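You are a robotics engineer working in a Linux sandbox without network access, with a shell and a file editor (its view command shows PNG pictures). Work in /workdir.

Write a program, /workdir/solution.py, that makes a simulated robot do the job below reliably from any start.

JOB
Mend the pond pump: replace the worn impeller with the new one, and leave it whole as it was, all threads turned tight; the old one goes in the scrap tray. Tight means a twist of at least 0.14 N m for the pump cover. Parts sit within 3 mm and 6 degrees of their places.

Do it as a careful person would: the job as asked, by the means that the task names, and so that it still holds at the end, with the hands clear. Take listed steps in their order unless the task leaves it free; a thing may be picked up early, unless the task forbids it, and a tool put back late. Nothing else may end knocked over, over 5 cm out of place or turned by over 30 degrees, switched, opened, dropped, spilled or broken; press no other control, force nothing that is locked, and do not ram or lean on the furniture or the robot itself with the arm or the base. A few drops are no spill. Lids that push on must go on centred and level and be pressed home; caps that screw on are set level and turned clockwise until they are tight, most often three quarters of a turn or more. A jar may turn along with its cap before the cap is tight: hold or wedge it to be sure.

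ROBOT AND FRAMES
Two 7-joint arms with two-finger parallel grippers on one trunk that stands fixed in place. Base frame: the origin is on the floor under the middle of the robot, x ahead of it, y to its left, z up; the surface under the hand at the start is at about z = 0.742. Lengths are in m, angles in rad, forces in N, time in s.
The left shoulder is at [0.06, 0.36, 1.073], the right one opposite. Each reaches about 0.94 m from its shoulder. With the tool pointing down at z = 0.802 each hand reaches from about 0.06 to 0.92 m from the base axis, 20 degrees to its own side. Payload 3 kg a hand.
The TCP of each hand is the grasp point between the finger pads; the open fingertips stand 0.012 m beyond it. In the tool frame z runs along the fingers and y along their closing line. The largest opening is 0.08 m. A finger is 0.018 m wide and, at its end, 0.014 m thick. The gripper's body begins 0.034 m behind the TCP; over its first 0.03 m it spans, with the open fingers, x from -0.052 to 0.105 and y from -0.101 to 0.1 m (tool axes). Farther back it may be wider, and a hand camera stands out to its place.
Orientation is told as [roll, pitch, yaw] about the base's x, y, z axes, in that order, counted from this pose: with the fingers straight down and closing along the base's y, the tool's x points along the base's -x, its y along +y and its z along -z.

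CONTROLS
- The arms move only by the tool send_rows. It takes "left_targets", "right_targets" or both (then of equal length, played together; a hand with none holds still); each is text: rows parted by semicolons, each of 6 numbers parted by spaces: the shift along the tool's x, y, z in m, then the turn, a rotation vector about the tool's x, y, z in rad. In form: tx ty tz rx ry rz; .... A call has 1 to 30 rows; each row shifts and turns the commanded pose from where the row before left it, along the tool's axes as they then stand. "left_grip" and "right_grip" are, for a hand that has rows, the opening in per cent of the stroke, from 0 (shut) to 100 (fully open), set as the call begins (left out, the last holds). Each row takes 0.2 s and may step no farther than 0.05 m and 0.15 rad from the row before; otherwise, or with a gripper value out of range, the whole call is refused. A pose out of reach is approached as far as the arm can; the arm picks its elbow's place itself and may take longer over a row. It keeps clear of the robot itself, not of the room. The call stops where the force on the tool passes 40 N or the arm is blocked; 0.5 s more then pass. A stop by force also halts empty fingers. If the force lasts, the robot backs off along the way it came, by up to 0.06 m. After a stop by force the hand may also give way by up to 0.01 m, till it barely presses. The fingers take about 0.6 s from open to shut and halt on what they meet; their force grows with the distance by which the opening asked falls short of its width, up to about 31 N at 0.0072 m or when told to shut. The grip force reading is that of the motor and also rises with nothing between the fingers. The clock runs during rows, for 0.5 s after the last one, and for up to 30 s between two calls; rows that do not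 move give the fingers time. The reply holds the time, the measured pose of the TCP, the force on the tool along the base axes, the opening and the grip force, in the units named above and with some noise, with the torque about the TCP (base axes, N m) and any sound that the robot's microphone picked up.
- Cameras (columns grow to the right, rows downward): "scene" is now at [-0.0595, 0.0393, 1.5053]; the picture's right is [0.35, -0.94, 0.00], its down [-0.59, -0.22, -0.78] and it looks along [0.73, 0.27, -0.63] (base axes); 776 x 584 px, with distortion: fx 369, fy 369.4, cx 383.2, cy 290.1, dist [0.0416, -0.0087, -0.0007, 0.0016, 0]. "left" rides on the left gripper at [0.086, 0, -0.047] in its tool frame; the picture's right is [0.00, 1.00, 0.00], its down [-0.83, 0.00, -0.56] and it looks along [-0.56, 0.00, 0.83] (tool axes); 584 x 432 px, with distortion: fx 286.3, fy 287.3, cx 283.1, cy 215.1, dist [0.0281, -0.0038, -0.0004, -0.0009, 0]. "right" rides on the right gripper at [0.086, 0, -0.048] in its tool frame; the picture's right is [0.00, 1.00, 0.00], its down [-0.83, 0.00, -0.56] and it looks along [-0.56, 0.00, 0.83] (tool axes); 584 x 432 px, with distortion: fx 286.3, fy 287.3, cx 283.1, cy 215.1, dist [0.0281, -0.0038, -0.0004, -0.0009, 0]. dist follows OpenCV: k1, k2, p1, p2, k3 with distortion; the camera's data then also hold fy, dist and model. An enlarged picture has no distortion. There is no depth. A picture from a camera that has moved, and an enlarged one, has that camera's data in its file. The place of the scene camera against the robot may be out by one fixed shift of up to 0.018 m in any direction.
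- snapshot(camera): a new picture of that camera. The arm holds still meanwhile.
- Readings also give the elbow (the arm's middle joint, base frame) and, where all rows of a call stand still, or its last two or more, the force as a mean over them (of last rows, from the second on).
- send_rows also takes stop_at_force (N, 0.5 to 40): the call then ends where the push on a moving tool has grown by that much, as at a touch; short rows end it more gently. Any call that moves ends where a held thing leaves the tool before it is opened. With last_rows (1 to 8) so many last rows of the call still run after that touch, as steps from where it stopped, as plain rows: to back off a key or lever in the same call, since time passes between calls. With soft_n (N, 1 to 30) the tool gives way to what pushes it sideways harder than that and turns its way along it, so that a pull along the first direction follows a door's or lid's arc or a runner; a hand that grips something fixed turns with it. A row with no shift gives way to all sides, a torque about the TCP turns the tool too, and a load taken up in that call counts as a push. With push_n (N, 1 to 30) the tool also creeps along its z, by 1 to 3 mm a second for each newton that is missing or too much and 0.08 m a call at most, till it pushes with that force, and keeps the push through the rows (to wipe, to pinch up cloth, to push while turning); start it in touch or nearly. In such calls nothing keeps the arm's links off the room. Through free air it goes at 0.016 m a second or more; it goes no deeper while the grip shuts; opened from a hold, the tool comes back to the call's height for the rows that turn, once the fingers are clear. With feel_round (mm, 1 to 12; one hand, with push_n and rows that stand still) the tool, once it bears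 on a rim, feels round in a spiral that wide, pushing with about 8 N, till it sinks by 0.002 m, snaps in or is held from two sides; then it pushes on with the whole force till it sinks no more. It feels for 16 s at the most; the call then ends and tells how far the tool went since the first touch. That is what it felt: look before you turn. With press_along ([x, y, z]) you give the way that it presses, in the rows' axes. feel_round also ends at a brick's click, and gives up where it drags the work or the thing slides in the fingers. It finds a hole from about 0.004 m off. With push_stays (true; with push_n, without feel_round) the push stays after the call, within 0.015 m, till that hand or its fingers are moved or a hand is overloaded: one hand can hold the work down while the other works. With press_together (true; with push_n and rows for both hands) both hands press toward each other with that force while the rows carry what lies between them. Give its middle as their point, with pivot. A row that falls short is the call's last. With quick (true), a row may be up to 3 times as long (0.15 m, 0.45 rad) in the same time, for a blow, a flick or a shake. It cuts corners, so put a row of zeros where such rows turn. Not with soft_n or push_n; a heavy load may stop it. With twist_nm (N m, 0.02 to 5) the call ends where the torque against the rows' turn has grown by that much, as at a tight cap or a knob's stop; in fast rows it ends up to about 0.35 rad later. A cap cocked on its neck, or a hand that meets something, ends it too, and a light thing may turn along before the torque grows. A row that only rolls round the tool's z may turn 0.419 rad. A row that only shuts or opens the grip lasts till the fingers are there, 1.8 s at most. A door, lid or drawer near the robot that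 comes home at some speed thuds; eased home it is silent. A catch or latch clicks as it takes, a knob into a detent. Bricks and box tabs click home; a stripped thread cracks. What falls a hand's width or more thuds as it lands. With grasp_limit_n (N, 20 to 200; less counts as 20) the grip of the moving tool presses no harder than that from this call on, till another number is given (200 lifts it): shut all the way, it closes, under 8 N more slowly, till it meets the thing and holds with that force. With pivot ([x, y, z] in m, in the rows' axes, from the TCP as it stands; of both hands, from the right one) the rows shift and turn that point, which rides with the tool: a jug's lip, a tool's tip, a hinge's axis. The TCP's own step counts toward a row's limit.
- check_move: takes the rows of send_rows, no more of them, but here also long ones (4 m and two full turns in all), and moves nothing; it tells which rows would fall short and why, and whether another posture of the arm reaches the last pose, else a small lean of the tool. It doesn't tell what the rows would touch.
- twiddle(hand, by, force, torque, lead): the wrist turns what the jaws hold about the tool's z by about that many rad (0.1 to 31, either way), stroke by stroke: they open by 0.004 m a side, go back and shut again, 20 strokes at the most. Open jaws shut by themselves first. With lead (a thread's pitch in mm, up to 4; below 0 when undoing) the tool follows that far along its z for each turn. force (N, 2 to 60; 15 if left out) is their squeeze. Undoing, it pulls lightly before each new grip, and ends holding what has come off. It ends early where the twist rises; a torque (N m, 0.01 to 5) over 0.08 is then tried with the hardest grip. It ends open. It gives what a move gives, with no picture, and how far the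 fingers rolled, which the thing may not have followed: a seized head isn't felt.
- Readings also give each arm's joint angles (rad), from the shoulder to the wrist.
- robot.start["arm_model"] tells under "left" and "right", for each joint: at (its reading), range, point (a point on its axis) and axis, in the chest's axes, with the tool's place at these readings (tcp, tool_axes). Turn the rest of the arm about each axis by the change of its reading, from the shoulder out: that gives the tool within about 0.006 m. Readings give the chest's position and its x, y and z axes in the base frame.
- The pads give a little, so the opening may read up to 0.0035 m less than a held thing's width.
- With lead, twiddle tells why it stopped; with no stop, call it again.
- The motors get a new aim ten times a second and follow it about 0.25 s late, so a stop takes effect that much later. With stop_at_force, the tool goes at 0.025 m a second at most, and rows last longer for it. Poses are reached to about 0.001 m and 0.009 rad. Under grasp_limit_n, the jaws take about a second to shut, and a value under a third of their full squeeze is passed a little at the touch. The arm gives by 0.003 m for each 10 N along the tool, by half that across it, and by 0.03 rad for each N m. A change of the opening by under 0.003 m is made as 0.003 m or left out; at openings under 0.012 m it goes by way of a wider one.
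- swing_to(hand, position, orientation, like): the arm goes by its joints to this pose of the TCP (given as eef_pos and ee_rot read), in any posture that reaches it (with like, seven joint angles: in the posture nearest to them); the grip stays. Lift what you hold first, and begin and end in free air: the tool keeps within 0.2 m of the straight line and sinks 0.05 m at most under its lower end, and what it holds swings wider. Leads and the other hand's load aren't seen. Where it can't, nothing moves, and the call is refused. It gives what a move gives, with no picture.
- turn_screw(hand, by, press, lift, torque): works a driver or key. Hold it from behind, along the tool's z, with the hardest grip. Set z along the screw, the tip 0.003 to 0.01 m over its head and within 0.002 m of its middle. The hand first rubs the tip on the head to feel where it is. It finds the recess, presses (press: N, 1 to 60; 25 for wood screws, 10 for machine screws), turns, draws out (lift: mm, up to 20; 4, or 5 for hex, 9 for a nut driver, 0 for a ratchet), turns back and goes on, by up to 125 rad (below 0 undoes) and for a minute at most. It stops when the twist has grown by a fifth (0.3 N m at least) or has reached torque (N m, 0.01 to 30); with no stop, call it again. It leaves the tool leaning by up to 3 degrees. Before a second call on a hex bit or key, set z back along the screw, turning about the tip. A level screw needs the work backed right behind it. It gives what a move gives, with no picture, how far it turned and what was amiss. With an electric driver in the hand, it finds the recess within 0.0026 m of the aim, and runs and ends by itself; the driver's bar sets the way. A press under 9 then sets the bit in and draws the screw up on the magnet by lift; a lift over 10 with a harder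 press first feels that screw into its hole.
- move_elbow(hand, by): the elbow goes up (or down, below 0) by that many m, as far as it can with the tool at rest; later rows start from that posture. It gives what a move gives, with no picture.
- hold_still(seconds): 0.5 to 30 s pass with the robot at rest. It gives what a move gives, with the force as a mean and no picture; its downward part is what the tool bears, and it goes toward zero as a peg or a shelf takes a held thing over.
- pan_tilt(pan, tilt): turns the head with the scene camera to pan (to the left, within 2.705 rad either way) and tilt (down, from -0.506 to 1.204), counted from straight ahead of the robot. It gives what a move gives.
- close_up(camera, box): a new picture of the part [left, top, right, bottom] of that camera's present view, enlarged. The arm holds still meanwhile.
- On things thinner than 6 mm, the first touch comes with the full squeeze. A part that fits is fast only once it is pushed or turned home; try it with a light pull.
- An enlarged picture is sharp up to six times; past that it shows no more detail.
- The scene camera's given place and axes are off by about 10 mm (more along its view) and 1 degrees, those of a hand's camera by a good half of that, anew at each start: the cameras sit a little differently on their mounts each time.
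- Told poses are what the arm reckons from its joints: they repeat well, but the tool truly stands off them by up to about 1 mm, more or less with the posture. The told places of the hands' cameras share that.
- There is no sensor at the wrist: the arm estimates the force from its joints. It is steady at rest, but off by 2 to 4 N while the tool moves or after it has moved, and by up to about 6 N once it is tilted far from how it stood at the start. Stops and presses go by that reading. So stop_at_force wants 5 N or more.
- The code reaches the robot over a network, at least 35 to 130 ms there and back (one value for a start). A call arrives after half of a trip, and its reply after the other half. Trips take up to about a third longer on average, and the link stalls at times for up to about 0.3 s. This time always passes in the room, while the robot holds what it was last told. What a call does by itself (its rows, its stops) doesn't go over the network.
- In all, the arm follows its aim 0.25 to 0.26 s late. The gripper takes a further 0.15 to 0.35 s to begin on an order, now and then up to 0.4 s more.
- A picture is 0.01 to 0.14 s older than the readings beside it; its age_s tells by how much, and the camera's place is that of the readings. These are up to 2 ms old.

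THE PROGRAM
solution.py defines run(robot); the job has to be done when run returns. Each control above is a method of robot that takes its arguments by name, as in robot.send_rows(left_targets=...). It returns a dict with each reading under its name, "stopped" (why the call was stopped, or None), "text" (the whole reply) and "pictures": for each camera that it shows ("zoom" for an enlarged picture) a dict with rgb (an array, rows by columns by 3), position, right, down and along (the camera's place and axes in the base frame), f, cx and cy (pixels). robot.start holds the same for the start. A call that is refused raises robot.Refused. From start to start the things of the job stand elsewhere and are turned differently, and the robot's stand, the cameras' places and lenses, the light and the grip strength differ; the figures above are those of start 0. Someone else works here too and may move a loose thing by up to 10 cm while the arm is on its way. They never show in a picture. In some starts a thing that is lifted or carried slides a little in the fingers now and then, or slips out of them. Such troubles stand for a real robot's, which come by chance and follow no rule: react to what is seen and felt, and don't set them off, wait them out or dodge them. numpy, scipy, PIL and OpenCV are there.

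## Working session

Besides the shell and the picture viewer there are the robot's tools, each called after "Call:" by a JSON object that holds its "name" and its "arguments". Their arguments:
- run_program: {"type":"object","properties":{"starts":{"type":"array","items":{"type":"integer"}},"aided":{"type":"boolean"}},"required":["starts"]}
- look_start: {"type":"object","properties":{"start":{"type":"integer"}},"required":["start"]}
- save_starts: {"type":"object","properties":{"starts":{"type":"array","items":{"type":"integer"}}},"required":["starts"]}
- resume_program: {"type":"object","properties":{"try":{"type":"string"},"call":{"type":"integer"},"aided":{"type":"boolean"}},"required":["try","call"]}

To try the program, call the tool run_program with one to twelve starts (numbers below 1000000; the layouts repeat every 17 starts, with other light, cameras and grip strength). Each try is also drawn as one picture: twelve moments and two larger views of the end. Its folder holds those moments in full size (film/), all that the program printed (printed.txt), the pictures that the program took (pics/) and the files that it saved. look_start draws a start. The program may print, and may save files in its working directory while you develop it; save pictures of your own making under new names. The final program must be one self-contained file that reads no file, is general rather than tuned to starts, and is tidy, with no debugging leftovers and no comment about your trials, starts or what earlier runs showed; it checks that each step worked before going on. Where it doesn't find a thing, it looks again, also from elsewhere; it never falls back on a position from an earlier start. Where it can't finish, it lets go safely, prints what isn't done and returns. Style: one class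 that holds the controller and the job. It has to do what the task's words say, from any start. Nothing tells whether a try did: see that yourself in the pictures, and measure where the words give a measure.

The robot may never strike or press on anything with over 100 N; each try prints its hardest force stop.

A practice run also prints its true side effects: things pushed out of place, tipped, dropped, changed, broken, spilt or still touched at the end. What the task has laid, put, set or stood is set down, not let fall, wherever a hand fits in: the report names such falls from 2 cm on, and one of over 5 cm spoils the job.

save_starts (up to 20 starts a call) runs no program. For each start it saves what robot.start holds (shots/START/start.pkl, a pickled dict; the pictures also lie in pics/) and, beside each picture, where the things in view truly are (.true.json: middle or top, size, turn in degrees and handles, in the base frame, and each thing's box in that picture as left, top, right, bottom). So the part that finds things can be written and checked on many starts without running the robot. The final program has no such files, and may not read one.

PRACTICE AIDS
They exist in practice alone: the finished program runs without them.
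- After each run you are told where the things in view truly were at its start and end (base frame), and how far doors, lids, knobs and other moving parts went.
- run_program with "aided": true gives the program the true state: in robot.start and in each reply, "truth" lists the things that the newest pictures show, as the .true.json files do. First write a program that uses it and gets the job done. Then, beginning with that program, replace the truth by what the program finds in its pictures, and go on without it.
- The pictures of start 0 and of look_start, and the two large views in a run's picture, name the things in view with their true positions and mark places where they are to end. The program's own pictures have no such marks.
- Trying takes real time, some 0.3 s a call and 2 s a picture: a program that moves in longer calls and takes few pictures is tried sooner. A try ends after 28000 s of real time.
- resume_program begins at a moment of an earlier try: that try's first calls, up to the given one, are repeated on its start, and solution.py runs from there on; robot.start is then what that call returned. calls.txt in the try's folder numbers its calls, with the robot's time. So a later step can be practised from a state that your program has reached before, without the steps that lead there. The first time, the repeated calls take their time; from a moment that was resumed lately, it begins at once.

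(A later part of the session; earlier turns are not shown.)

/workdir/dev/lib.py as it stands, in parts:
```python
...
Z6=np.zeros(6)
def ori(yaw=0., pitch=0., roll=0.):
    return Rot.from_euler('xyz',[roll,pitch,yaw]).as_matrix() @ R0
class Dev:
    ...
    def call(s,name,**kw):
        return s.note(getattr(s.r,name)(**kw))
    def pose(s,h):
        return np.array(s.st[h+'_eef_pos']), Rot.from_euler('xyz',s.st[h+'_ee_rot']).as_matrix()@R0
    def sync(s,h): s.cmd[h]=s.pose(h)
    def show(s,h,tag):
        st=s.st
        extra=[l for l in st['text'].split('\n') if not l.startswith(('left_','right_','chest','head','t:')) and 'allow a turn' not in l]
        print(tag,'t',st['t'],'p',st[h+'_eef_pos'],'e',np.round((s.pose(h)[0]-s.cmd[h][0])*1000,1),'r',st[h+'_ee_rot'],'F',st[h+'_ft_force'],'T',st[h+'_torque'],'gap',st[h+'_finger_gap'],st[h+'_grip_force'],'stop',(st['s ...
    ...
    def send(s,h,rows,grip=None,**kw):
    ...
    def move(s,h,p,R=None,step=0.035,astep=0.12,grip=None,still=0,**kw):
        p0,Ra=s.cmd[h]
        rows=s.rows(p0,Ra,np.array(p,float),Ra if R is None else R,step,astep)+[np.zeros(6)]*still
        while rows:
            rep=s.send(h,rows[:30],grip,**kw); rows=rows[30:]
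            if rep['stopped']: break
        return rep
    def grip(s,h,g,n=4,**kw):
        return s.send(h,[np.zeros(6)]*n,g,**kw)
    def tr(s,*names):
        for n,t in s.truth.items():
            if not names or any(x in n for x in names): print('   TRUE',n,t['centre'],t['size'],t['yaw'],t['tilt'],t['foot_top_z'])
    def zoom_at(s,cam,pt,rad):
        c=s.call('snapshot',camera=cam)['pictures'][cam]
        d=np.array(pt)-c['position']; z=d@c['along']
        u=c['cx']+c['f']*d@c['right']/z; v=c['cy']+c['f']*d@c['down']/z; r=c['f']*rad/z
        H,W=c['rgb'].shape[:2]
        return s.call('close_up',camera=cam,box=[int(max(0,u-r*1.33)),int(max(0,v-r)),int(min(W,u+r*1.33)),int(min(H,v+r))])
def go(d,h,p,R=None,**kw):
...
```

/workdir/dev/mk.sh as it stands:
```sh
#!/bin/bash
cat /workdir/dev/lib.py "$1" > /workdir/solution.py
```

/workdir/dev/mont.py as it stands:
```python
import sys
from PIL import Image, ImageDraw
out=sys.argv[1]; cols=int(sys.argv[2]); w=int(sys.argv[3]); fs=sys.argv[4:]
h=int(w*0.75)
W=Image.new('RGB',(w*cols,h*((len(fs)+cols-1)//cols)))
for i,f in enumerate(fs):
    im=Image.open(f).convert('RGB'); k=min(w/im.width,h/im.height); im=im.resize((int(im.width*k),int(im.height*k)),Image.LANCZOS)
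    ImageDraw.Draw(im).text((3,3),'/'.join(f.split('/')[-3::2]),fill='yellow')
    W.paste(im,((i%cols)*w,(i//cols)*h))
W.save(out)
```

View /tmp/m.png

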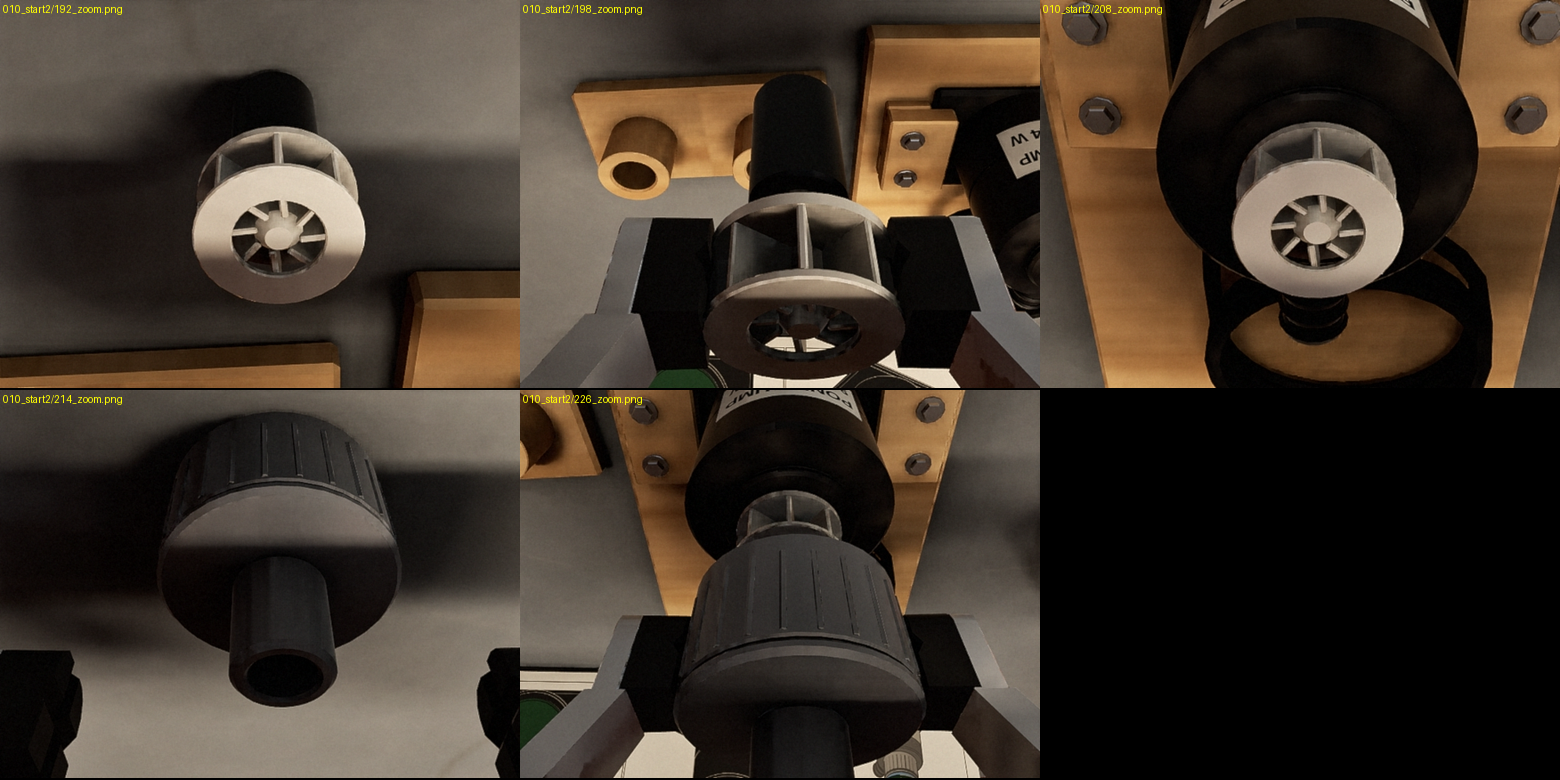

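```bash
cd /workdir; cat > dev/e7.py <<'EOF'
def probe(d,h,sign,n=6,a=0.01):
    d.grip(h,0,grasp_limit_n=200); d.grip(h,None); d.show(h,'  probe0')
    for i in range(n):
        d.send(h,[[0,0,0,0,0,sign*a]]+[Z6]*4); print('   ',d.st[h+'_ee_rot'][2],d.st[h+'_torque'][2],[l for l in d.st['text'].split('\n') if 'heard' in l])
    d.call('snapshot',camera=h); d.tr('cover')
def run(robot):
    d=Dev(robot); h='right'
    x,y=0.67,-0.05
    d.grip(h,75); go(d,h,[x,y,0.845],ori())
    for tq in (0.2,0.2,0.3,0.45,0.7,1.0):
        rep=d.call('twiddle',hand=h,by=14 if tq==0.2 else 2,force=20,lead=2.0,torque=tq); d.show(h,'tw %g'%tq); print(rep['stopped']); d.sync(h)
        d.call('snapshot',camera=h); d.tr('cover')
    probe(d,h,1,10)
EOF
dev/mk.sh dev/e7.py
```

```text
(no output)
```

Call:
{"name": "resume_program", "arguments": {"try": "010_start2", "call": 215, "aided": true}}

```text
start 2: the program ran to its end; ended at 461 s after 29 calls; force stops 0; side effects: pp cover is still touched; picture: runs/011_start2/film.png
truly, at the start (base frame, m): new impeller middle [0.562, -0.165, 0.769], turned 164.0 degrees; filter ring middle [0.67, -0.05, 0.862], turned -90.0 degrees; pump cover middle [0.67, -0.05, 0.847], turned -90.0 degrees; strainer cage middle [0.67, -0.05, 0.851], turned -90.0 degrees; scrap tray top [0.739, 0.189, 0.746], turned -54.0 degrees; spares holder middle [0.674, -0.206, 0.76], turned -87.0 degrees; scrap tray middle [0.739, 0.189, 0.757], turned -54.0 degrees
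truly, at the end (base frame, m): new impeller middle [0.67, -0.051, 0.818], turned 164.0 degrees; filter ring middle [0.48, 0.06, 0.754], turned -90.0 degrees; pump cover middle [0.67, -0.05, 0.847], turned -161.0 degrees; strainer cage middle [0.48, -0.05, 0.77], turned -89.0 degrees; worn impeller middle [0.38, -0.121, 0.769], turned 0.0 degrees; scrap tray top [0.739, 0.189, 0.746], turned -54.0 degrees; spares holder middle [0.674, -0.206, 0.76], turned -87.0 degrees; scrap tray middle [0.739, 0.189, 0.757], turned -54.0 degrees; pond pump leaflet middle [0.995, -0.12, 0.875], turned -93.0 degrees
tw 0.2 t 366.9 p [0.6701, -0.0502, 0.8423] e [ 0.1 -0.2 -2.7] r [0.01, 0.005, 0.806] F [1.4, 0.5, 0.4] T [0.1, 0.13, -0.05] gap 0.0712 0.0 stop the twist at the wrist rose to the torque asked for ['fingers rolled: 9.425', 'strokes: 6']
the twist at the wrist rose to the torque asked for
   TRUE pump cover [0.67, -0.05, 0.847] [0.048, 0.048, 0.047] -158.0 0 [0.823, 0.87]
tw 0.2 t 380.2 p [0.6701, -0.0502, 0.8423] e [0. 0. 0.] r [0.007, 0.002, 0.736] F [1.3, -0.7, 0.8] T [-0.13, 0.08, -0.07] gap 0.0712 0.0 stop the twist at the wrist rose to the torque asked for ['fingers rolled: 0.035', 'strokes: 2']
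the twist at the wrist rose to the torque asked for
   TRUE pump cover [0.67, -0.05, 0.847] [0.048, 0.048, 0.047] -157.0 0 [0.823, 0.87]
tw 0.3 t 393.7 p [0.6702, -0.05, 0.8423] e [0.1 0.2 0. ] r [0.0, 0.005, 0.527] F [1.7, -0.2, 0.2] T [0.03, 0.19, -0.17] gap 0.0714 0.0 stop the twist at the wrist rose to the torque asked for ['fingers rolled: 0.017', 'strokes: 2']
the twist at the wrist rose to the torque asked for
   TRUE pump cover [0.67, -0.05, 0.847] [0.048, 0.048, 0.047] -160.0 0 [0.823, 0.87]
tw 0.45 t 407.0 p [0.6702, -0.05, 0.8422] e [ 0.   0.  -0.1] r [0.0, 0.003, 0.394] F [1.7, -0.2, 0.0] T [0.08, 0.18, -0.23] gap 0.0701 0.0 stop the twist at the wrist rose to the torque asked for ['fingers rolled: 0.017', 'strokes: 2']
the twist at the wrist rose to the torque asked for
   TRUE pump cover [0.67, -0.05, 0.847] [0.048, 0.048, 0.047] -159.0 0 [0.823, 0.87]
tw 0.7 t 417.2 p [0.6713, -0.0494, 0.8422] e [1.1 0.6 0. ] r [0.0, -0.003, -1.599] F [-0.4, 0.6, -0.2] T [-0.09, -0.16, -0.18] gap 0.0712 0.0 stop  ['fingers rolled: 2.007', 'strokes: 2']
None
   TRUE pump cover [0.67, -0.05, 0.847] [0.048, 0.048, 0.047] -161.0 0 [0.823, 0.87]
tw 1 t 442.6 p [0.6703, -0.0487, 0.8432] e [-1.   0.7  1. ] r [0.002, 0.002, -1.489] F [1.5, 0.1, -0.1] T [-0.08, -0.05, -0.21] gap 0.071 0.0 stop  ['fingers rolled: 2.007', 'strokes: 2']
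None
   TRUE pump cover [0.67, -0.05, 0.847] [0.048, 0.048, 0.047] -161.0 0 [0.823, 0.87]
  probe0 t 445.7 p [0.67, -0.0487, 0.8432] e [-0.3  0.   0. ] r [0.0, 0.004, -1.487] F [1.7, 0.3, 0.2] T [0.03, 0.05, -0.14] gap 0.047 33.6 stop  []
    -1.487 0.03 []
    -1.489 0.3 []
    -1.491 0.71 []
    -1.492 0.94 []
    -1.504 1.09 []
    -1.513 1.04 []
    -1.529 0.68 []
    -1.531 0.86 []
    -1.545 0.78 []
    -1.546 0.96 []
   TRUE pump cover [0.67, -0.05, 0.847] [0.048, 0.048, 0.047] -161.0 0 [0.823, 0.87]
```

```bash
cd /workdir; R=$(ls -d runs/* | tail -1); echo $R; cat $R/printed.txt | cut -c1-330; tail -32 $R/calls.txt | tr '\n' ';'
```

```text
runs/011_start2
tw 0.2 t 366.9 p [0.6701, -0.0502, 0.8423] e [ 0.1 -0.2 -2.7] r [0.01, 0.005, 0.806] F [1.4, 0.5, 0.4] T [0.1, 0.13, -0.05] gap 0.0712 0.0 stop the twist at the wrist rose to the torque asked for ['fingers rolled: 9.425', 'strokes: 6']
the twist at the wrist rose to the torque asked for
   TRUE pump cover [0.67, -0.05, 0.847] [0.048, 0.048, 0.047] -158.0 0 [0.823, 0.87]
tw 0.2 t 380.2 p [0.6701, -0.0502, 0.8423] e [0. 0. 0.] r [0.007, 0.002, 0.736] F [1.3, -0.7, 0.8] T [-0.13, 0.08, -0.07] gap 0.0712 0.0 stop the twist at the wrist rose to the torque asked for ['fingers rolled: 0.035', 'strokes: 2']
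the twist at the wrist rose to the torque asked for
   TRUE pump cover [0.67, -0.05, 0.847] [0.048, 0.048, 0.047] -157.0 0 [0.823, 0.87]
tw 0.3 t 393.7 p [0.6702, -0.05, 0.8423] e [0.1 0.2 0. ] r [0.0, 0.005, 0.527] F [1.7, -0.2, 0.2] T [0.03, 0.19, -0.17] gap 0.0714 0.0 stop the twist at the wrist rose to the torque asked for ['fingers rolled: 0.017', 'strokes: 2']
the twist at the wrist rose to the torque asked for
   TRUE pump cover [0.67, -0.05, 0.847] [0.048, 0.048, 0.047] -160.0 0 [0.823, 0.87]
tw 0.45 t 407.0 p [0.6702, -0.05, 0.8422] e [ 0.   0.  -0.1] r [0.0, 0.003, 0.394] F [1.7, -0.2, 0.0] T [0.08, 0.18, -0.23] gap 0.0701 0.0 stop the twist at the wrist rose to the torque asked for ['fingers rolled: 0.017', 'strokes: 2']
the twist at the wrist rose to the torque asked for
   TRUE pump cover [0.67, -0.05, 0.847] [0.048, 0.048, 0.047] -159.0 0 [0.823, 0.87]
tw 0.7 t 417.2 p [0.6713, -0.0494, 0.8422] e [1.1 0.6 0. ] r [0.0, -0.003, -1.599] F [-0.4, 0.6, -0.2] T [-0.09, -0.16, -0.18] gap 0.0712 0.0 stop  ['fingers rolled: 2.007', 'strokes: 2']
None
   TRUE pump cover [0.67, -0.05, 0.847] [0.048, 0.048, 0.047] -161.0 0 [0.823, 0.87]
tw 1 t 442.6 p [0.6703, -0.0487, 0.8432] e [-1.   0.7  1. ] r [0.002, 0.002, -1.489] F [1.5, 0.1, -0.1] T [-0.08, -0.05, -0.21] gap 0.071 0.0 stop  ['fingers rolled: 2.007', 'strokes: 2']
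None
   TRUE pump cover [0.67, -0.05, 0.847] [0.048, 0.048, 0.047] -161.0 0 [0.823, 0.87]
  probe0 t 445.7 p [0.67, -0.0487, 0.8432] e [-0.3  0.   0. ] r [0.0, 0.004, -1.487] F [1.7, 0.3, 0.2] T [0.03, 0.05, -0.14] gap 0.047 33.6 stop  []
    -1.487 0.03 []
    -1.489 0.3 []
    -1.491 0.71 []
    -1.492 0.94 []
    -1.504 1.09 []
    -1.513 1.04 []
    -1.529 0.68 []
    -1.531 0.86 []
    -1.545 0.78 []
    -1.546 0.96 []
   TRUE pump cover [0.67, -0.05, 0.847] [0.048, 0.048, 0.047] -161.0 0 [0.823, 0.87]
213 309.5 s send_rows;214 310.7 s send_rows;215 310.7 s snapshot;216 312.5 s send_rows;217 313.6 s send_rows;218 314.8 s send_rows;219 315.9 s send_rows;220 366.9 s twiddle;221 366.9 s snapshot;222 380.2 s twiddle;223 380.3 s snapshot;224 393.7 s twiddle;225 393.8 s snapshot;226 407.0 s twiddle;227 407.1 s snapshot;228 417.2 s twiddle;229 417.3 s snapshot;230 442.6 s twiddle;231 442.6 s snapshot;232 444.4 s send_rows;233 445.7 s send_rows;234 447.3 s send_rows;235 448.8 s send_rows;236 450.4 s send_rows;237 451.9 s send_rows;238 453.5 s send_rows;239 455.0 s send_rows;240 456.6 s send_rows;241 458.1 s send_rows;242 459.6 s send_rows;243 461.2 s send_rows;244 461.2 s snapshot;
```

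```bash
cd /workdir; cat > dev/e8.py <<'EOF'
def run(robot):
    d=Dev(robot); h='right'
    x,y=0.67,-0.05
    d.grip(h,85); d.move(h,d.pose(h)[0]+[0,0,0.08],step=0.02); d.sync(h)
    d.move(h,[0.48,0.06,0.92],ori(yaw=1.57)); go(d,h,[0.48,0.06,0.80],ori(yaw=1.57)); d.move(h,[0.48,0.06,0.759],step=0.01,still=1)
    d.grip(h,0,grasp_limit_n=20); d.show(h,'ring')
    d.move(h,[0.48,0.06,0.91]); d.move(h,[x,y,0.91],ori())
    for off in (0.003,0.002,0.001,0):
        go(d,h,[x+off,y,0.893],ori())
        d.move(h,[x+off,y,0.86],step=0.003,stop_at_force=6); d.show(h,'ring off %g'%off)
        d.call('snapshot',camera=h); d.tr('ring')
        if off: d.move(h,d.cmd[h][0]*[1,1,0]+[0,0,0.893],step=0.01)
    d.grip(h,100); d.move(h,[x,y,0.93]); d.move(h,[0.48,-0.05,0.93]); go(d,h,[0.48,-0.05,0.84],ori()); d.move(h,[0.48,-0.05,0.777],step=0.015,still=1)
    d.grip(h,0,grasp_limit_n=200); d.show(h,'cage')
    d.move(h,[0.48,-0.05,0.93]); d.move(h,[x,y,0.93])
    for off in (0.003,0.002,0.001,0):
        go(d,h,[x+off,y,0.915],ori())
        d.move(h,[x+off,y,0.85],step=0.003,stop_at_force=6); d.show(h,'cage off %g'%off)
        d.call('snapshot',camera=h); d.tr('ring','cage')
        if off: d.move(h,d.cmd[h][0]*[1,1,0]+[0,0,0.915],step=0.01)
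    for i in range(10):
        d.send(h,[[0,0,0.0015,0,0,0]]+[Z6]*3); d.show(h,'push')
        if d.st[h+'_ft_force'][2]>30: break
    d.call('snapshot',camera=h); d.tr('ring','cage')
    d.send(h,[[0,0,-0.002,0,0,0]]*4); d.grip(h,100); d.move(h,[x,y,0.95]); d.call('snapshot',camera=h); d.tr()
    d.move(h,[0.55,-0.05,1.0],ori(yaw=1.57)); d.zoom_at('scene',[0.55,-0.05,1.04],0.12)
    d.move('left',[0.55,0.25,1.0],ori(yaw=-1.57,pitch=-0.8)); d.call('snapshot',camera='left')
EOF
dev/mk.sh dev/e8.py
```

```text
(no output)
```

Call:
{"name": "resume_program", "arguments": {"try": "011_start2", "call": 225, "aided": true}}

```text
start 2: the program ran to its end; ended at 508 s after 86 calls; force stops 0; side effects: none; picture: runs/012_start2/film.png
truly, at the start (base frame, m): new impeller middle [0.562, -0.165, 0.769], turned 164.0 degrees; filter ring middle [0.67, -0.05, 0.862], turned -90.0 degrees; pump cover middle [0.67, -0.05, 0.847], turned -90.0 degrees; strainer cage middle [0.67, -0.05, 0.851], turned -90.0 degrees; scrap tray top [0.739, 0.189, 0.746], turned -54.0 degrees; spares holder middle [0.674, -0.206, 0.76], turned -87.0 degrees; scrap tray middle [0.739, 0.189, 0.757], turned -54.0 degrees
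truly, at the end (base frame, m): filter ring middle [0.707, 0.1, 0.765], turned -142.0 degrees; pump cover middle [0.67, -0.05, 0.847], turned -160.0 degrees; strainer cage middle [0.67, -0.05, 0.851], turned -89.0 degrees; worn impeller middle [0.38, -0.121, 0.769], turned 0.0 degrees; scrap tray top [0.739, 0.189, 0.746], turned -54.0 degrees; spares holder middle [0.674, -0.206, 0.76], turned -87.0 degrees; scrap tray middle [0.739, 0.189, 0.757], turned -54.0 degrees
ed by as mu []
   TRUE filter ring [0.707, 0.1, 0.765] [0.047, 0.047, 0.024] -142.0 90 [0.741, 0.79]
   TRUE strainer cage [0.67, -0.05, 0.852] [0.056, 0.056, 0.056] -89.0 0 [0.824, 0.88]
push t 484.2 p [0.6704, -0.0498, 0.8589] e [-0.  -0.   1.4] r [0.003, -0.001, 0.002] F [1.3, 0.0, 5.2] T [-0.05, 0.01, 0.13] gap 0.0561 34.0 stop  []
push t 485.6 p [0.6705, -0.0498, 0.8589] e [ 0.1 -0.   2.9] r [0.003, -0.003, 0.002] F [0.2, -0.7, 9.0] T [-0.07, 0.06, 0.12] gap 0.0561 34.4 stop  []
push t 486.9 p [0.6705, -0.0498, 0.8588] e [ 0.1 -0.   4.3] r [0.003, -0.003, 0.002] F [-0.6, -1.1, 10.7] T [-0.09, 0.06, 0.13] gap 0.0561 33.9 stop  []
push t 488.3 p [0.6706, -0.0498, 0.8588] e [ 0.2 -0.   5.8] r [0.003, -0.003, 0.002] F [-2.0, -1.8, 14.4] T [-0.11, 0.09, 0.13] gap 0.0561 34.3 stop  []
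push t 489.6 p [0.6707, -0.0497, 0.8588] e [0.3 0.1 7.3] r [0.003, -0.003, 0.002] F [-2.9, -2.3, 16.3] T [-0.12, 0.11, 0.12] gap 0.0561 34.1 stop  []
push t 491.0 p [0.6708, -0.0497, 0.8587] e [0.4 0.1 8.7] r [0.003, -0.003, 0.002] F [-4.2, -3.0, 19.6] T [-0.14, 0.15, 0.13] gap 0.0561 33.1 stop  []
push t 492.3 p [0.6712, -0.0496, 0.8587] e [ 0.8  0.2 10.2] r [0.002, -0.003, 0.002] F [-4.8, -3.3, 21.6] T [-0.16, 0.19, 0.13] gap 0.0561 34.4 stop  []
push t 493.7 p [0.67, -0.0501, 0.8576] e [-0.4 -0.3 10.6] r [0.004, -0.005, 0.002] F [-9.4, -6.1, 22.1] T [-0.27, 0.49, 0.0] gap 0.0561 33.9 stop  ['heard: snap']
push t 495.0 p [0.67, -0.0501, 0.8575] e [-0.4 -0.3 12. ] r [0.004, -0.007, 0.002] F [-12.1, -7.3, 26.0] T [-0.2, 0.44, -0.11] gap 0.0561 34.0 stop  []
push t 496.4 p [0.67, -0.0501, 0.8575] e [-0.4 -0.3 13.5] r [0.004, -0.009, 0.002] F [-11.3, -6.3, 28.8] T [-0.45, 0.36, -0.14] gap 0.0561 34.3 stop  []
   TRUE filter ring [0.707, 0.1, 0.765] [0.047, 0.047, 0.024] -142.0 90 [0.741, 0.79]
   TRUE strainer cage [0.67, -0.05, 0.851] [0.056, 0.056, 0.056] -89.0 0 [0.823, 0.879]
   TRUE filter ring [0.707, 0.1, 0.765] [0.047, 0.047, 0.024] -142.0 90 [0.741, 0.79]
   TRUE pump cover [0.67, -0.05, 0.847] [0.048, 0.048, 0.047] -160.0 0 [0.823, 0.87]
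   TRUE strainer cage [0.67, -0.05, 0.851] [0.056, 0.056, 0.056] -89.0 0 [0.823, 0.879]
   TRUE worn impeller [0.38, -0.121, 0.769] [0.031, 0.031, 0.053] 0.0 0 [0.742, 0.795]
   TRUE spares holder [0.674, -0.206, 0.76] [0.124, 0.064, 0.036] -87.0 0 [0.742, 0.778]
   TRUE scrap tray [0.739, 0.189, 0.757] [0.15, 0.11, 0.03] -54.0 0 [0.742, 0.772]
   TRUE pond pump leaflet [0.995, -0.12, 0.875] [0.42, 0.193, 0.265] -93.0 0 [0.742, 1.007]
```

```bash
cd /workdir; R=$(ls -d runs/* | tail -1); echo $R; cat $R/printed.txt | sed 's/stopped in row[^[]*/STOP /' | cut -c1-200; python3 dev/mont.py /tmp/m.png 2 700 $(ls $R/pics/*.png | tail -2)
cat > dev/e9.py <<'EOF'
def run(robot):
    d=Dev(robot); h='right'
    x,y=0.67,-0.05
    def back():
        d.call('snapshot',camera=h); d.tr('worn')
        d.move(h,d.cmd[h][0]*[1,1,0]+[0,0,0.888],step=0.01); d.sync(h)
    for ox,oy in ((0,0.0015),(0.0015,0)):
        go(d,h,[x+ox,y+oy,0.885],ori(),step=0.02)
        d.move(h,[x+ox,y+oy,0.838],step=0.003,stop_at_force=14); d.show(h,'plain %g %g'%(ox,oy)); back()
    for ox,oy in ((0,0.0015),(0.0015,0)):
        go(d,h,[x+ox,y+oy,0.885],ori(),step=0.02)
        d.move(h,[x+ox,y+oy,0.838],step=0.002,stop_at_force=14,soft_n=2); d.show(h,'soft %g %g'%(ox,oy)); back()
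    for ox,oy in ((0,0.0015),(0.0015,0),(0,0.003),(0.003,0)):
        go(d,h,[x+ox,y+oy,0.881],ori(),step=0.02)
        d.send(h,[Z6]*5,push_n=8,feel_round=5); d.show(h,'feel %g %g'%(ox,oy)); print(d.st['stopped']); back()
EOF
dev/mk.sh dev/e9.py
```

```text
runs/012_start2
ring t 407.0 p [0.4796, 0.06, 0.7591] e [-0.4  0.   0.1] r [0.005, 0.0, 1.566] F [1.5, -0.3, 0.9] T [-0.07, 0.02, 0.01] gap 0.0328 14.7 stop  []
ring off 0.003 t 416.8 p [0.6734, -0.0497, 0.8878] e [0. 0. 0.] r [0.0, 0.0, 0.002] F [1.1, 0.5, 1.6] T [0.05, 0.12, -0.11] gap 0.0307 18.3 stop STOP []
   TRUE filter ring [0.674, -0.05, 0.882] [0.047, 0.047, 0.024] -178.0 1 [0.87, 0.895]
ring off 0.002 t 422.3 p [0.6718, -0.0499, 0.8877] e [0. 0. 0.] r [0.0, 0.002, -0.007] F [1.9, 0.2, 2.1] T [-0.03, 0.16, 0.03] gap 0.0307 18.3 stop STOP []
   TRUE filter ring [0.672, -0.05, 0.882] [0.047, 0.047, 0.024] -178.0 1 [0.87, 0.895]
ring off 0.001 t 427.9 p [0.6705, -0.0501, 0.8881] e [0. 0. 0.] r [0.0, 0.0, 0.001] F [1.6, 0.1, 1.6] T [0.04, 0.11, -0.24] gap 0.0307 17.3 stop STOP []
   TRUE filter ring [0.671, -0.05, 0.882] [0.047, 0.047, 0.024] -178.0 1 [0.87, 0.895]
ring off 0 t 433.5 p [0.6696, -0.0502, 0.888] e [0. 0. 0.] r [0.0, 0.002, 0.001] F [1.1, 0.5, 1.8] T [-0.17, 0.07, -0.15] gap 0.0307 18.3 stop STOP []
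   TRUE filter ring [0.67, -0.05, 0.882] [0.047, 0.047, 0.024] -178.0 1 [0.87, 0.895]
cage t 445.7 p [0.4802, -0.0499, 0.7767] e [ 0.2  0.1 -0.3] r [0.004, -0.002, 0.002] F [1.6, 0.2, 1.6] T [0.01, -0.01, -0.09] gap 0.0561 34.3 stop  []
cage off 0.003 t 455.5 p [0.6729, -0.0497, 0.8842] e [0. 0. 0.] r [-0.005, -0.001, 0.002] F [1.6, 0.4, 1.1] T [-0.16, 0.26, -0.2] gap 0.0561 33.5 stop STOP []
   TRUE filter ring [0.707, 0.1, 0.765] [0.047, 0.047, 0.024] -142.0 90 [0.741, 0.79]
   TRUE strainer cage [0.673, -0.05, 0.877] [0.056, 0.056, 0.056] -89.0 1 [0.849, 0.906]
cage off 0.002 t 463.4 p [0.6726, -0.0499, 0.8838] e [0. 0. 0.] r [0.004, 0.0, 0.002] F [1.0, -0.6, 1.3] T [0.01, 0.09, -0.13] gap 0.0561 33.7 stop STOP []
   TRUE filter ring [0.707, 0.1, 0.765] [0.047, 0.047, 0.024] -142.0 90 [0.741, 0.79]
   TRUE strainer cage [0.673, -0.05, 0.877] [0.056, 0.056, 0.056] -89.0 0 [0.849, 0.905]
cage off 0.001 t 472.9 p [0.6705, -0.0498, 0.8591] e [0. 0. 0.] r [0.004, -0.002, 0.002] F [0.0, 0.2, 2.5] T [0.01, 0.16, -0.2] gap 0.0561 33.9 stop STOP []
   TRUE filter ring [0.707, 0.1, 0.765] [0.047, 0.047, 0.024] -142.0 90 [0.741, 0.79]
   TRUE strainer cage [0.67, -0.05, 0.852] [0.056, 0.056, 0.056] -89.0 0 [0.824, 0.88]
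cage off 0 t 482.8 p [0.6704, -0.0498, 0.859] e [0. 0. 0.] r [0.003, -0.001, 0.002] F [1.4, 0.1, 3.2] T [-0.06, 0.03, 0.13] gap 0.0561 33.9 stop STOP []
   TRUE filter ring [0.707, 0.1, 0.765] [0.047, 0.047, 0.024] -142.0 90 [0.741, 0.79]
   TRUE strainer cage [0.67, -0.05, 0.852] [0.056, 0.056, 0.056] -89.0 0 [0.824, 0.88]
push t 484.2 p [0.6704, -0.0498, 0.8589] e [-0.  -0.   1.4] r [0.003, -0.001, 0.002] F [1.3, 0.0, 5.2] T [-0.05, 0.01, 0.13] gap 0.0561 34.0 stop  []
push t 485.6 p [0.6705, -0.0498, 0.8589] e [ 0.1 -0.   2.9] r [0.003, -0.003, 0.002] F [0.2, -0.7, 9.0] T [-0.07, 0.06, 0.12] gap 0.0561 34.4 stop  []
push t 486.9 p [0.6705, -0.0498, 0.8588] e [ 0.1 -0.   4.3] r [0.003, -0.003, 0.002] F [-0.6, -1.1, 10.7] T [-0.09, 0.06, 0.13] gap 0.0561 33.9 stop  []
push t 488.3 p [0.6706, -0.0498, 0.8588] e [ 0.2 -0.   5.8] r [0.003, -0.003, 0.002] F [-2.0, -1.8, 14.4] T [-0.11, 0.09, 0.13] gap 0.0561 34.3 stop  []
push t 489.6 p [0.6707, -0.0497, 0.8588] e [0.3 0.1 7.3] r [0.003, -0.003, 0.002] F [-2.9, -2.3, 16.3] T [-0.12, 0.11, 0.12] gap 0.0561 34.1 stop  []
push t 491.0 p [0.6708, -0.0497, 0.8587] e [0.4 0.1 8.7] r [0.003, -0.003, 0.002] F [-4.2, -3.0, 19.6] T [-0.14, 0.15, 0.13] gap 0.0561 33.1 stop  []
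push t 492.3 p [0.6712, -0.0496, 0.8587] e [ 0.8  0.2 10.2] r [0.002, -0.003, 0.002] F [-4.8, -3.3, 21.6] T [-0.16, 0.19, 0.13] gap 0.0561 34.4 stop  []
push t 493.7 p [0.67, -0.0501, 0.8576] e [-0.4 -0.3 10.6] r [0.004, -0.005, 0.002] F [-9.4, -6.1, 22.1] T [-0.27, 0.49, 0.0] gap 0.0561 33.9 stop  ['heard: snap']
push t 495.0 p [0.67, -0.0501, 0.8575] e [-0.4 -0.3 12. ] r [0.004, -0.007, 0.002] F [-12.1, -7.3, 26.0] T [-0.2, 0.44, -0.11] gap 0.0561 34.0 stop  []
push t 496.4 p [0.67, -0.0501, 0.8575] e [-0.4 -0.3 13.5] r [0.004, -0.009, 0.002] F [-11.3, -6.3, 28.8] T [-0.45, 0.36, -0.14] gap 0.0561 34.3 stop  []
   TRUE filter ring [0.707, 0.1, 0.765] [0.047, 0.047, 0.024] -142.0 90 [0.741, 0.79]
   TRUE strainer cage [0.67, -0.05, 0.851] [0.056, 0.056, 0.056] -89.0 0 [0.823, 0.879]
   TRUE filter ring [0.707, 0.1, 0.765] [0.047, 0.047, 0.024] -142.0 90 [0.741, 0.79]
   TRUE pump cover [0.67, -0.05, 0.847] [0.048, 0.048, 0.047] -160.0 0 [0.823, 0.87]
   TRUE strainer cage [0.67, -0.05, 0.851] [0.056, 0.056, 0.056] -89.0 0 [0.823, 0.879]
   TRUE worn impeller [0.38, -0.121, 0.769] [0.031, 0.031, 0.053] 0.0 0 [0.742, 0.795]
   TRUE spares holder [0.674, -0.206, 0.76] [0.124, 0.064, 0.036] -87.0 0 [0.742, 0.778]
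   TRUE scrap tray [0.739, 0.189, 0.757] [0.15, 0.11, 0.03] -54.0 0 [0.742, 0.772]
   TRUE pond pump leaflet [0.995, -0.12, 0.875] [0.42, 0.193, 0.265] -93.0 0 [0.742, 1.007]
```

Call:
{"name": "resume_program", "arguments": {"try": "009_start2", "call": 116, "aided": true}}

```text
start 2: the program ran to its end; ended at 263 s after 46 calls; force stops 0; side effects: pp worn is still touched; picture: runs/013_start2/film.png
truly, at the start (base frame, m): new impeller middle [0.562, -0.165, 0.769], turned 164.0 degrees; filter ring middle [0.67, -0.05, 0.862], turned -90.0 degrees; pump cover middle [0.67, -0.05, 0.847], turned -90.0 degrees; strainer cage middle [0.67, -0.05, 0.851], turned -90.0 degrees; scrap tray top [0.739, 0.189, 0.746], turned -54.0 degrees; spares holder middle [0.674, -0.206, 0.76], turned -87.0 degrees; scrap tray middle [0.739, 0.189, 0.757], turned -54.0 degrees
truly, at the end (base frame, m): new impeller middle [0.562, -0.165, 0.769], turned 164.0 degrees; filter ring middle [0.48, 0.06, 0.754], turned -90.0 degrees; pump cover middle [0.4, -0.25, 0.765], turned 22.0 degrees; strainer cage middle [0.48, -0.05, 0.77], turned -89.0 degrees; worn impeller middle [0.671, -0.049, 0.865], turned -90.0 degrees; scrap tray top [0.739, 0.189, 0.746], turned -54.0 degrees; spares holder middle [0.674, -0.206, 0.76], turned -87.0 degrees; scrap tray middle [0.739, 0.189, 0.757], turned -54.0 degrees; pond pump leaflet middle [0.995, -0.12, 0.875], turned -93.0 degrees
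9] F [0.6, -2.7, 11.2] T [-0.25, 0.01, -0.08] gap 0.0302 19.2 stop  []
   TRUE worn impeller [0.67, -0.049, 0.818] [0.031, 0.031, 0.053] -88.0 1 [0.791, 0.845]
soft 0.0015 0 t 217.3 p [0.6712, -0.0494, 0.8767] e [0. 0. 0.] r [0.003, -0.003, -0.004] F [0.1, -0.3, 1.0] T [0.1, 0.13, 0.05] gap 0.0302 19.0 stop stopped in row 9 (right hand): the force on the tool changed by as muc []
   TRUE worn impeller [0.672, -0.05, 0.853] [0.031, 0.031, 0.053] -91.0 1 [0.826, 0.88]
feel 0 0.0015 t 226.2 p [0.6702, -0.0496, 0.8414] e [0. 0. 0.] r [-0.002, 0.0, -0.004] F [0.2, -1.5, 1.9] T [0.07, 0.09, -0.15] gap 0.0302 18.7 stop stopped in row 5 (right hand): it sank and bears again, or is held fro ['the right tool went since the first touch: [0.0004, -0.0001, -0.0338]']
stopped in row 5 (right hand): it sank and bears again, or is held from two sides; the commanded pose is now the measured one
   TRUE worn impeller [0.67, -0.05, 0.818] [0.031, 0.031, 0.053] -90.0 1 [0.791, 0.844]
feel 0.0015 0 t 239.3 p [0.6692, -0.051, 0.8414] e [0. 0. 0.] r [0.013, -0.011, 0.0] F [1.9, 0.1, 0.9] T [-0.02, 0.04, -0.35] gap 0.0302 19.6 stop stopped in row 5 (right hand): it sank and bears again, or is held fro ['the right tool went since the first touch: [-0.002, -0.001, -0.0002]']
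stopped in row 5 (right hand): it sank and bears again, or is held from two sides; the commanded pose is now the measured one
   TRUE worn impeller [0.67, -0.051, 0.818] [0.031, 0.031, 0.053] -90.0 1 [0.791, 0.845]
feel 0 0.003 t 249.1 p [0.6706, -0.0501, 0.8413] e [0. 0. 0.] r [-0.01, 0.0, 0.001] F [0.3, -0.3, 2.0] T [-0.05, -0.16, -0.25] gap 0.0302 18.9 stop stopped in row 5 (right hand): it sank and bears again, or is held fro ['the right tool went since the first touch: [0.0002, -0.0018, -0.0344]']
stopped in row 5 (right hand): it sank and bears again, or is held from two sides; the commanded pose is now the measured one
   TRUE worn impeller [0.67, -0.05, 0.818] [0.031, 0.031, 0.053] -90.0 1 [0.791, 0.844]
feel 0.003 0 t 261.5 p [0.6716, -0.0509, 0.8412] e [0. 0. 0.] r [0.018, -0.004, -0.003] F [0.1, -0.2, 2.3] T [-0.04, 0.05, 0.0] gap 0.0302 18.7 stop stopped in row 5 (right hand): it sank and bears again, or is held fro ['the right tool went since the first touch: [-0.0018, -0.0011, -0.036]']
stopped in row 5 (right hand): it sank and bears again, or is held from two sides; the commanded pose is now the measured one
   TRUE worn impeller [0.671, -0.05, 0.818] [0.031, 0.031, 0.053] -90.0 3 [0.79, 0.845]
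```

View /tmp/m.png

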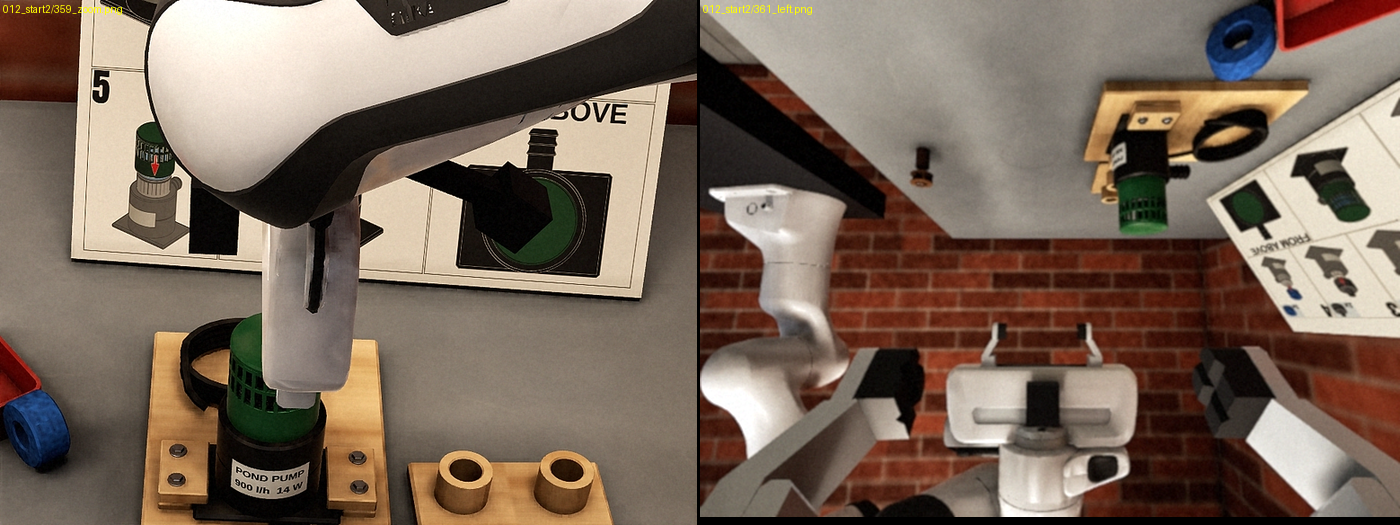

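```bash
cd /workdir; grep -E '^(plain|soft)' runs/013_start2/printed.txt | cut -c1-170; cat > dev/e10.py <<'EOF'
def run(robot):
    d=Dev(robot); h='right'
    x,y=0.67,-0.05
    d.grip(h,85); d.move(h,d.pose(h)[0]+[0,0,0.08],step=0.02); d.sync(h)
    d.move(h,[0.48,0.06,0.92],ori(yaw=1.57)); go(d,h,[0.48,0.06,0.80],ori(yaw=1.57)); d.move(h,[0.48,0.06,0.759],step=0.01,still=1)
    for g in (64,60,56):
        d.grip(h,g,grasp_limit_n=20); d.show(h,'ring %g'%g)
    d.move(h,[0.48,0.06,0.91]); d.show(h,'lifted'); d.zoom_at(h,[0.48,0.06,0.9],0.04); d.tr('ring'); d.move(h,[x,y,0.91],ori()); d.show(h,'carried')
    for off in (0.002,0.001,0):
        go(d,h,[x+off,y,0.893],ori())
        d.move(h,[x+off,y,0.86],step=0.003,stop_at_force=6); d.show(h,'ring off %g'%off)
        d.call('snapshot',camera=h); d.tr('ring')
        if off: d.move(h,d.cmd[h][0]*[1,1,0]+[0,0,0.893],step=0.01)
    for g in (52,48):
        d.grip(h,g); d.show(h,'ring %g'%g)
    d.grip(h,100); d.move(h,[x,y,0.93]); d.call('snapshot',camera=h); d.tr('ring')
    d.move(h,[0.48,-0.05,0.93]); go(d,h,[0.48,-0.05,0.84],ori()); d.move(h,[0.48,-0.05,0.777],step=0.015,still=1)
    d.grip(h,0,grasp_limit_n=200); d.show(h,'cage')
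    d.move(h,[0.48,-0.05,0.93]); d.move(h,[x,y,0.93])
    for off in (0.002,0.0015,0.001,0):
        go(d,h,[x+off,y,0.915],ori())
        d.move(h,[x+off,y,0.85],step=0.003,stop_at_force=6); d.show(h,'cage off %g'%off)
        d.call('snapshot',camera=h); d.tr('ring','cage')
        if off: d.move(h,d.cmd[h][0]*[1,1,0]+[0,0,0.915],step=0.01)
    d.send(h,[Z6]*10,push_n=29); d.show(h,'push')
    d.call('snapshot',camera=h); d.tr('ring','cage')
    d.grip(h,None); d.show(h,'rest')
    for i in range(3):
        d.send(h,[[0,0,-0.001,0,0,0]]+[Z6]*3); d.show(h,'pull')
EOF
dev/mk.sh dev/e10.py
```

```text
plain 0 0.0015 t 191.6 p [0.6701, -0.0493, 0.8418] e [ 0.1 -0.8  3.8] r [-0.004, 0.002, -0.002] F [-1.5, -5.9, 8.1] T [-0.04, 0.03, 0.03] gap 0.0302 19.4 stop  []
plain 0.0015 0 t 200.6 p [0.671, -0.0501, 0.8418] e [-0.5 -0.1  3.8] r [0.0, -0.005, 0.0] F [-1.9, -1.1, 7.0] T [-0.05, 0.03, -0.08] gap 0.0302 18.0 stop  []
soft 0 0.0015 t 210.1 p [0.6707, -0.0494, 0.8418] e [0. 0. 0.] r [0.0, 0.035, 0.039] F [0.6, -2.7, 11.2] T [-0.25, 0.01, -0.08] gap 0.0302 19.2 stop  []
soft 0.0015 0 t 217.3 p [0.6712, -0.0494, 0.8767] e [0. 0. 0.] r [0.003, -0.003, -0.004] F [0.1, -0.3, 1.0] T [0.1, 0.13, 0.05] gap 0.0302 19.0 stop stopped in row 9 (rig
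```

Call:
{"name": "resume_program", "arguments": {"try": "011_start2", "call": 225, "aided": true}}

```text
start 2: the program ran to its end; ended at 498 s after 71 calls; force stops 0; side effects: pp cage is still touched; picture: runs/014_start2/film.png
truly, at the start (base frame, m): new impeller middle [0.562, -0.165, 0.769], turned 164.0 degrees; filter ring middle [0.67, -0.05, 0.862], turned -90.0 degrees; pump cover middle [0.67, -0.05, 0.847], turned -90.0 degrees; strainer cage middle [0.67, -0.05, 0.851], turned -90.0 degrees; scrap tray top [0.739, 0.189, 0.746], turned -54.0 degrees; spares holder middle [0.674, -0.206, 0.76], turned -87.0 degrees; scrap tray middle [0.739, 0.189, 0.757], turned -54.0 degrees
truly, at the end (base frame, m): filter ring middle [0.67, -0.05, 0.862], turned 179.0 degrees; pump cover middle [0.67, -0.05, 0.847], turned -160.0 degrees; strainer cage middle [0.67, -0.05, 0.851], turned -89.0 degrees; worn impeller middle [0.38, -0.121, 0.769], turned 0.0 degrees; scrap tray top [0.739, 0.189, 0.746], turned -54.0 degrees; spares holder middle [0.674, -0.206, 0.76], turned -87.0 degrees; scrap tray middle [0.739, 0.189, 0.757], turned -54.0 degrees; pond pump leaflet middle [0.995, -0.12, 0.875], turned -93.0 degrees
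top  []
cage off 0.002 t 460.2 p [0.6726, -0.0504, 0.8602] e [0. 0. 0.] r [0.0, -0.002, 0.0] F [0.9, -0.5, 0.9] T [0.15, 0.12, -0.08] gap 0.0561 33.7 stop stopped in row 20 (right hand): the force on the tool changed by as mu []
   TRUE filter ring [0.67, -0.05, 0.862] [0.047, 0.047, 0.024] 179.0 0 [0.85, 0.874]
   TRUE strainer cage [0.671, -0.05, 0.853] [0.056, 0.056, 0.056] -89.0 3 [0.824, 0.883]
cage off 0.0015 t 470.1 p [0.6712, -0.0501, 0.8595] e [0. 0. 0.] r [0.0, 0.0, 0.0] F [1.8, 0.3, 0.8] T [-0.14, 0.23, 0.07] gap 0.0561 33.6 stop stopped in row 21 (right hand): the force on the tool changed by as mu []
   TRUE filter ring [0.67, -0.05, 0.862] [0.047, 0.047, 0.024] 179.0 0 [0.85, 0.874]
   TRUE strainer cage [0.67, -0.05, 0.852] [0.056, 0.056, 0.056] -89.0 0 [0.824, 0.88]
cage off 0.001 t 480.1 p [0.671, -0.0501, 0.8593] e [0. 0. 0.] r [0.0, 0.0, 0.0] F [1.3, -0.6, 1.0] T [0.06, 0.04, -0.1] gap 0.0561 33.9 stop stopped in row 21 (right hand): the force on the tool changed by as mu []
   TRUE filter ring [0.67, -0.05, 0.862] [0.047, 0.047, 0.024] 179.0 0 [0.85, 0.874]
   TRUE strainer cage [0.67, -0.05, 0.852] [0.056, 0.056, 0.056] -89.0 0 [0.824, 0.88]
cage off 0 t 490.1 p [0.6709, -0.0498, 0.8596] e [0. 0. 0.] r [0.0, -0.002, 0.0] F [0.3, -0.2, 2.0] T [0.03, 0.07, -0.14] gap 0.0561 33.7 stop stopped in row 21 (right hand): the force on the tool changed by as mu []
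   TRUE filter ring [0.67, -0.05, 0.862] [0.047, 0.047, 0.024] 179.0 0 [0.85, 0.874]
   TRUE strainer cage [0.67, -0.05, 0.852] [0.056, 0.056, 0.056] -89.0 0 [0.824, 0.88]
push t 492.7 p [0.6709, -0.0501, 0.8579] e [0. 0. 0.] r [-0.002, -0.007, 0.0] F [-10.2, -6.0, 28.8] T [-0.09, 0.3, -0.01] gap 0.0561 34.2 stop  ['heard: snap']
   TRUE filter ring [0.67, -0.05, 0.862] [0.047, 0.047, 0.024] 179.0 0 [0.85, 0.874]
   TRUE strainer cage [0.67, -0.05, 0.851] [0.056, 0.056, 0.056] -89.0 0 [0.823, 0.879]
rest t 494.1 p [0.6709, -0.0501, 0.8579] e [0. 0. 0.] r [-0.002, -0.009, 0.0] F [-8.1, -5.2, 27.0] T [-0.07, 0.26, -0.02] gap 0.0561 34.4 stop  []
pull t 495.4 p [0.6709, -0.0501, 0.8579] e [ 0. -0. -1.] r [-0.002, -0.009, 0.0] F [-8.0, -5.4, 25.5] T [-0.01, 0.22, 0.05] gap 0.0561 33.9 stop  []
pull t 496.8 p [0.6709, -0.0501, 0.8579] e [ 0. -0. -2.] r [-0.002, -0.007, 0.0] F [-9.4, -7.7, 24.1] T [0.0, 0.37, 0.13] gap 0.0561 34.5 stop  []
pull t 498.1 p [0.6709, -0.0501, 0.8578] e [ 0.  -0.  -3.1] r [-0.002, -0.007, 0.0] F [-10.9, -10.5, 24.9] T [0.18, 0.11, -0.01] gap 0.0561 33.9 stop  []
```

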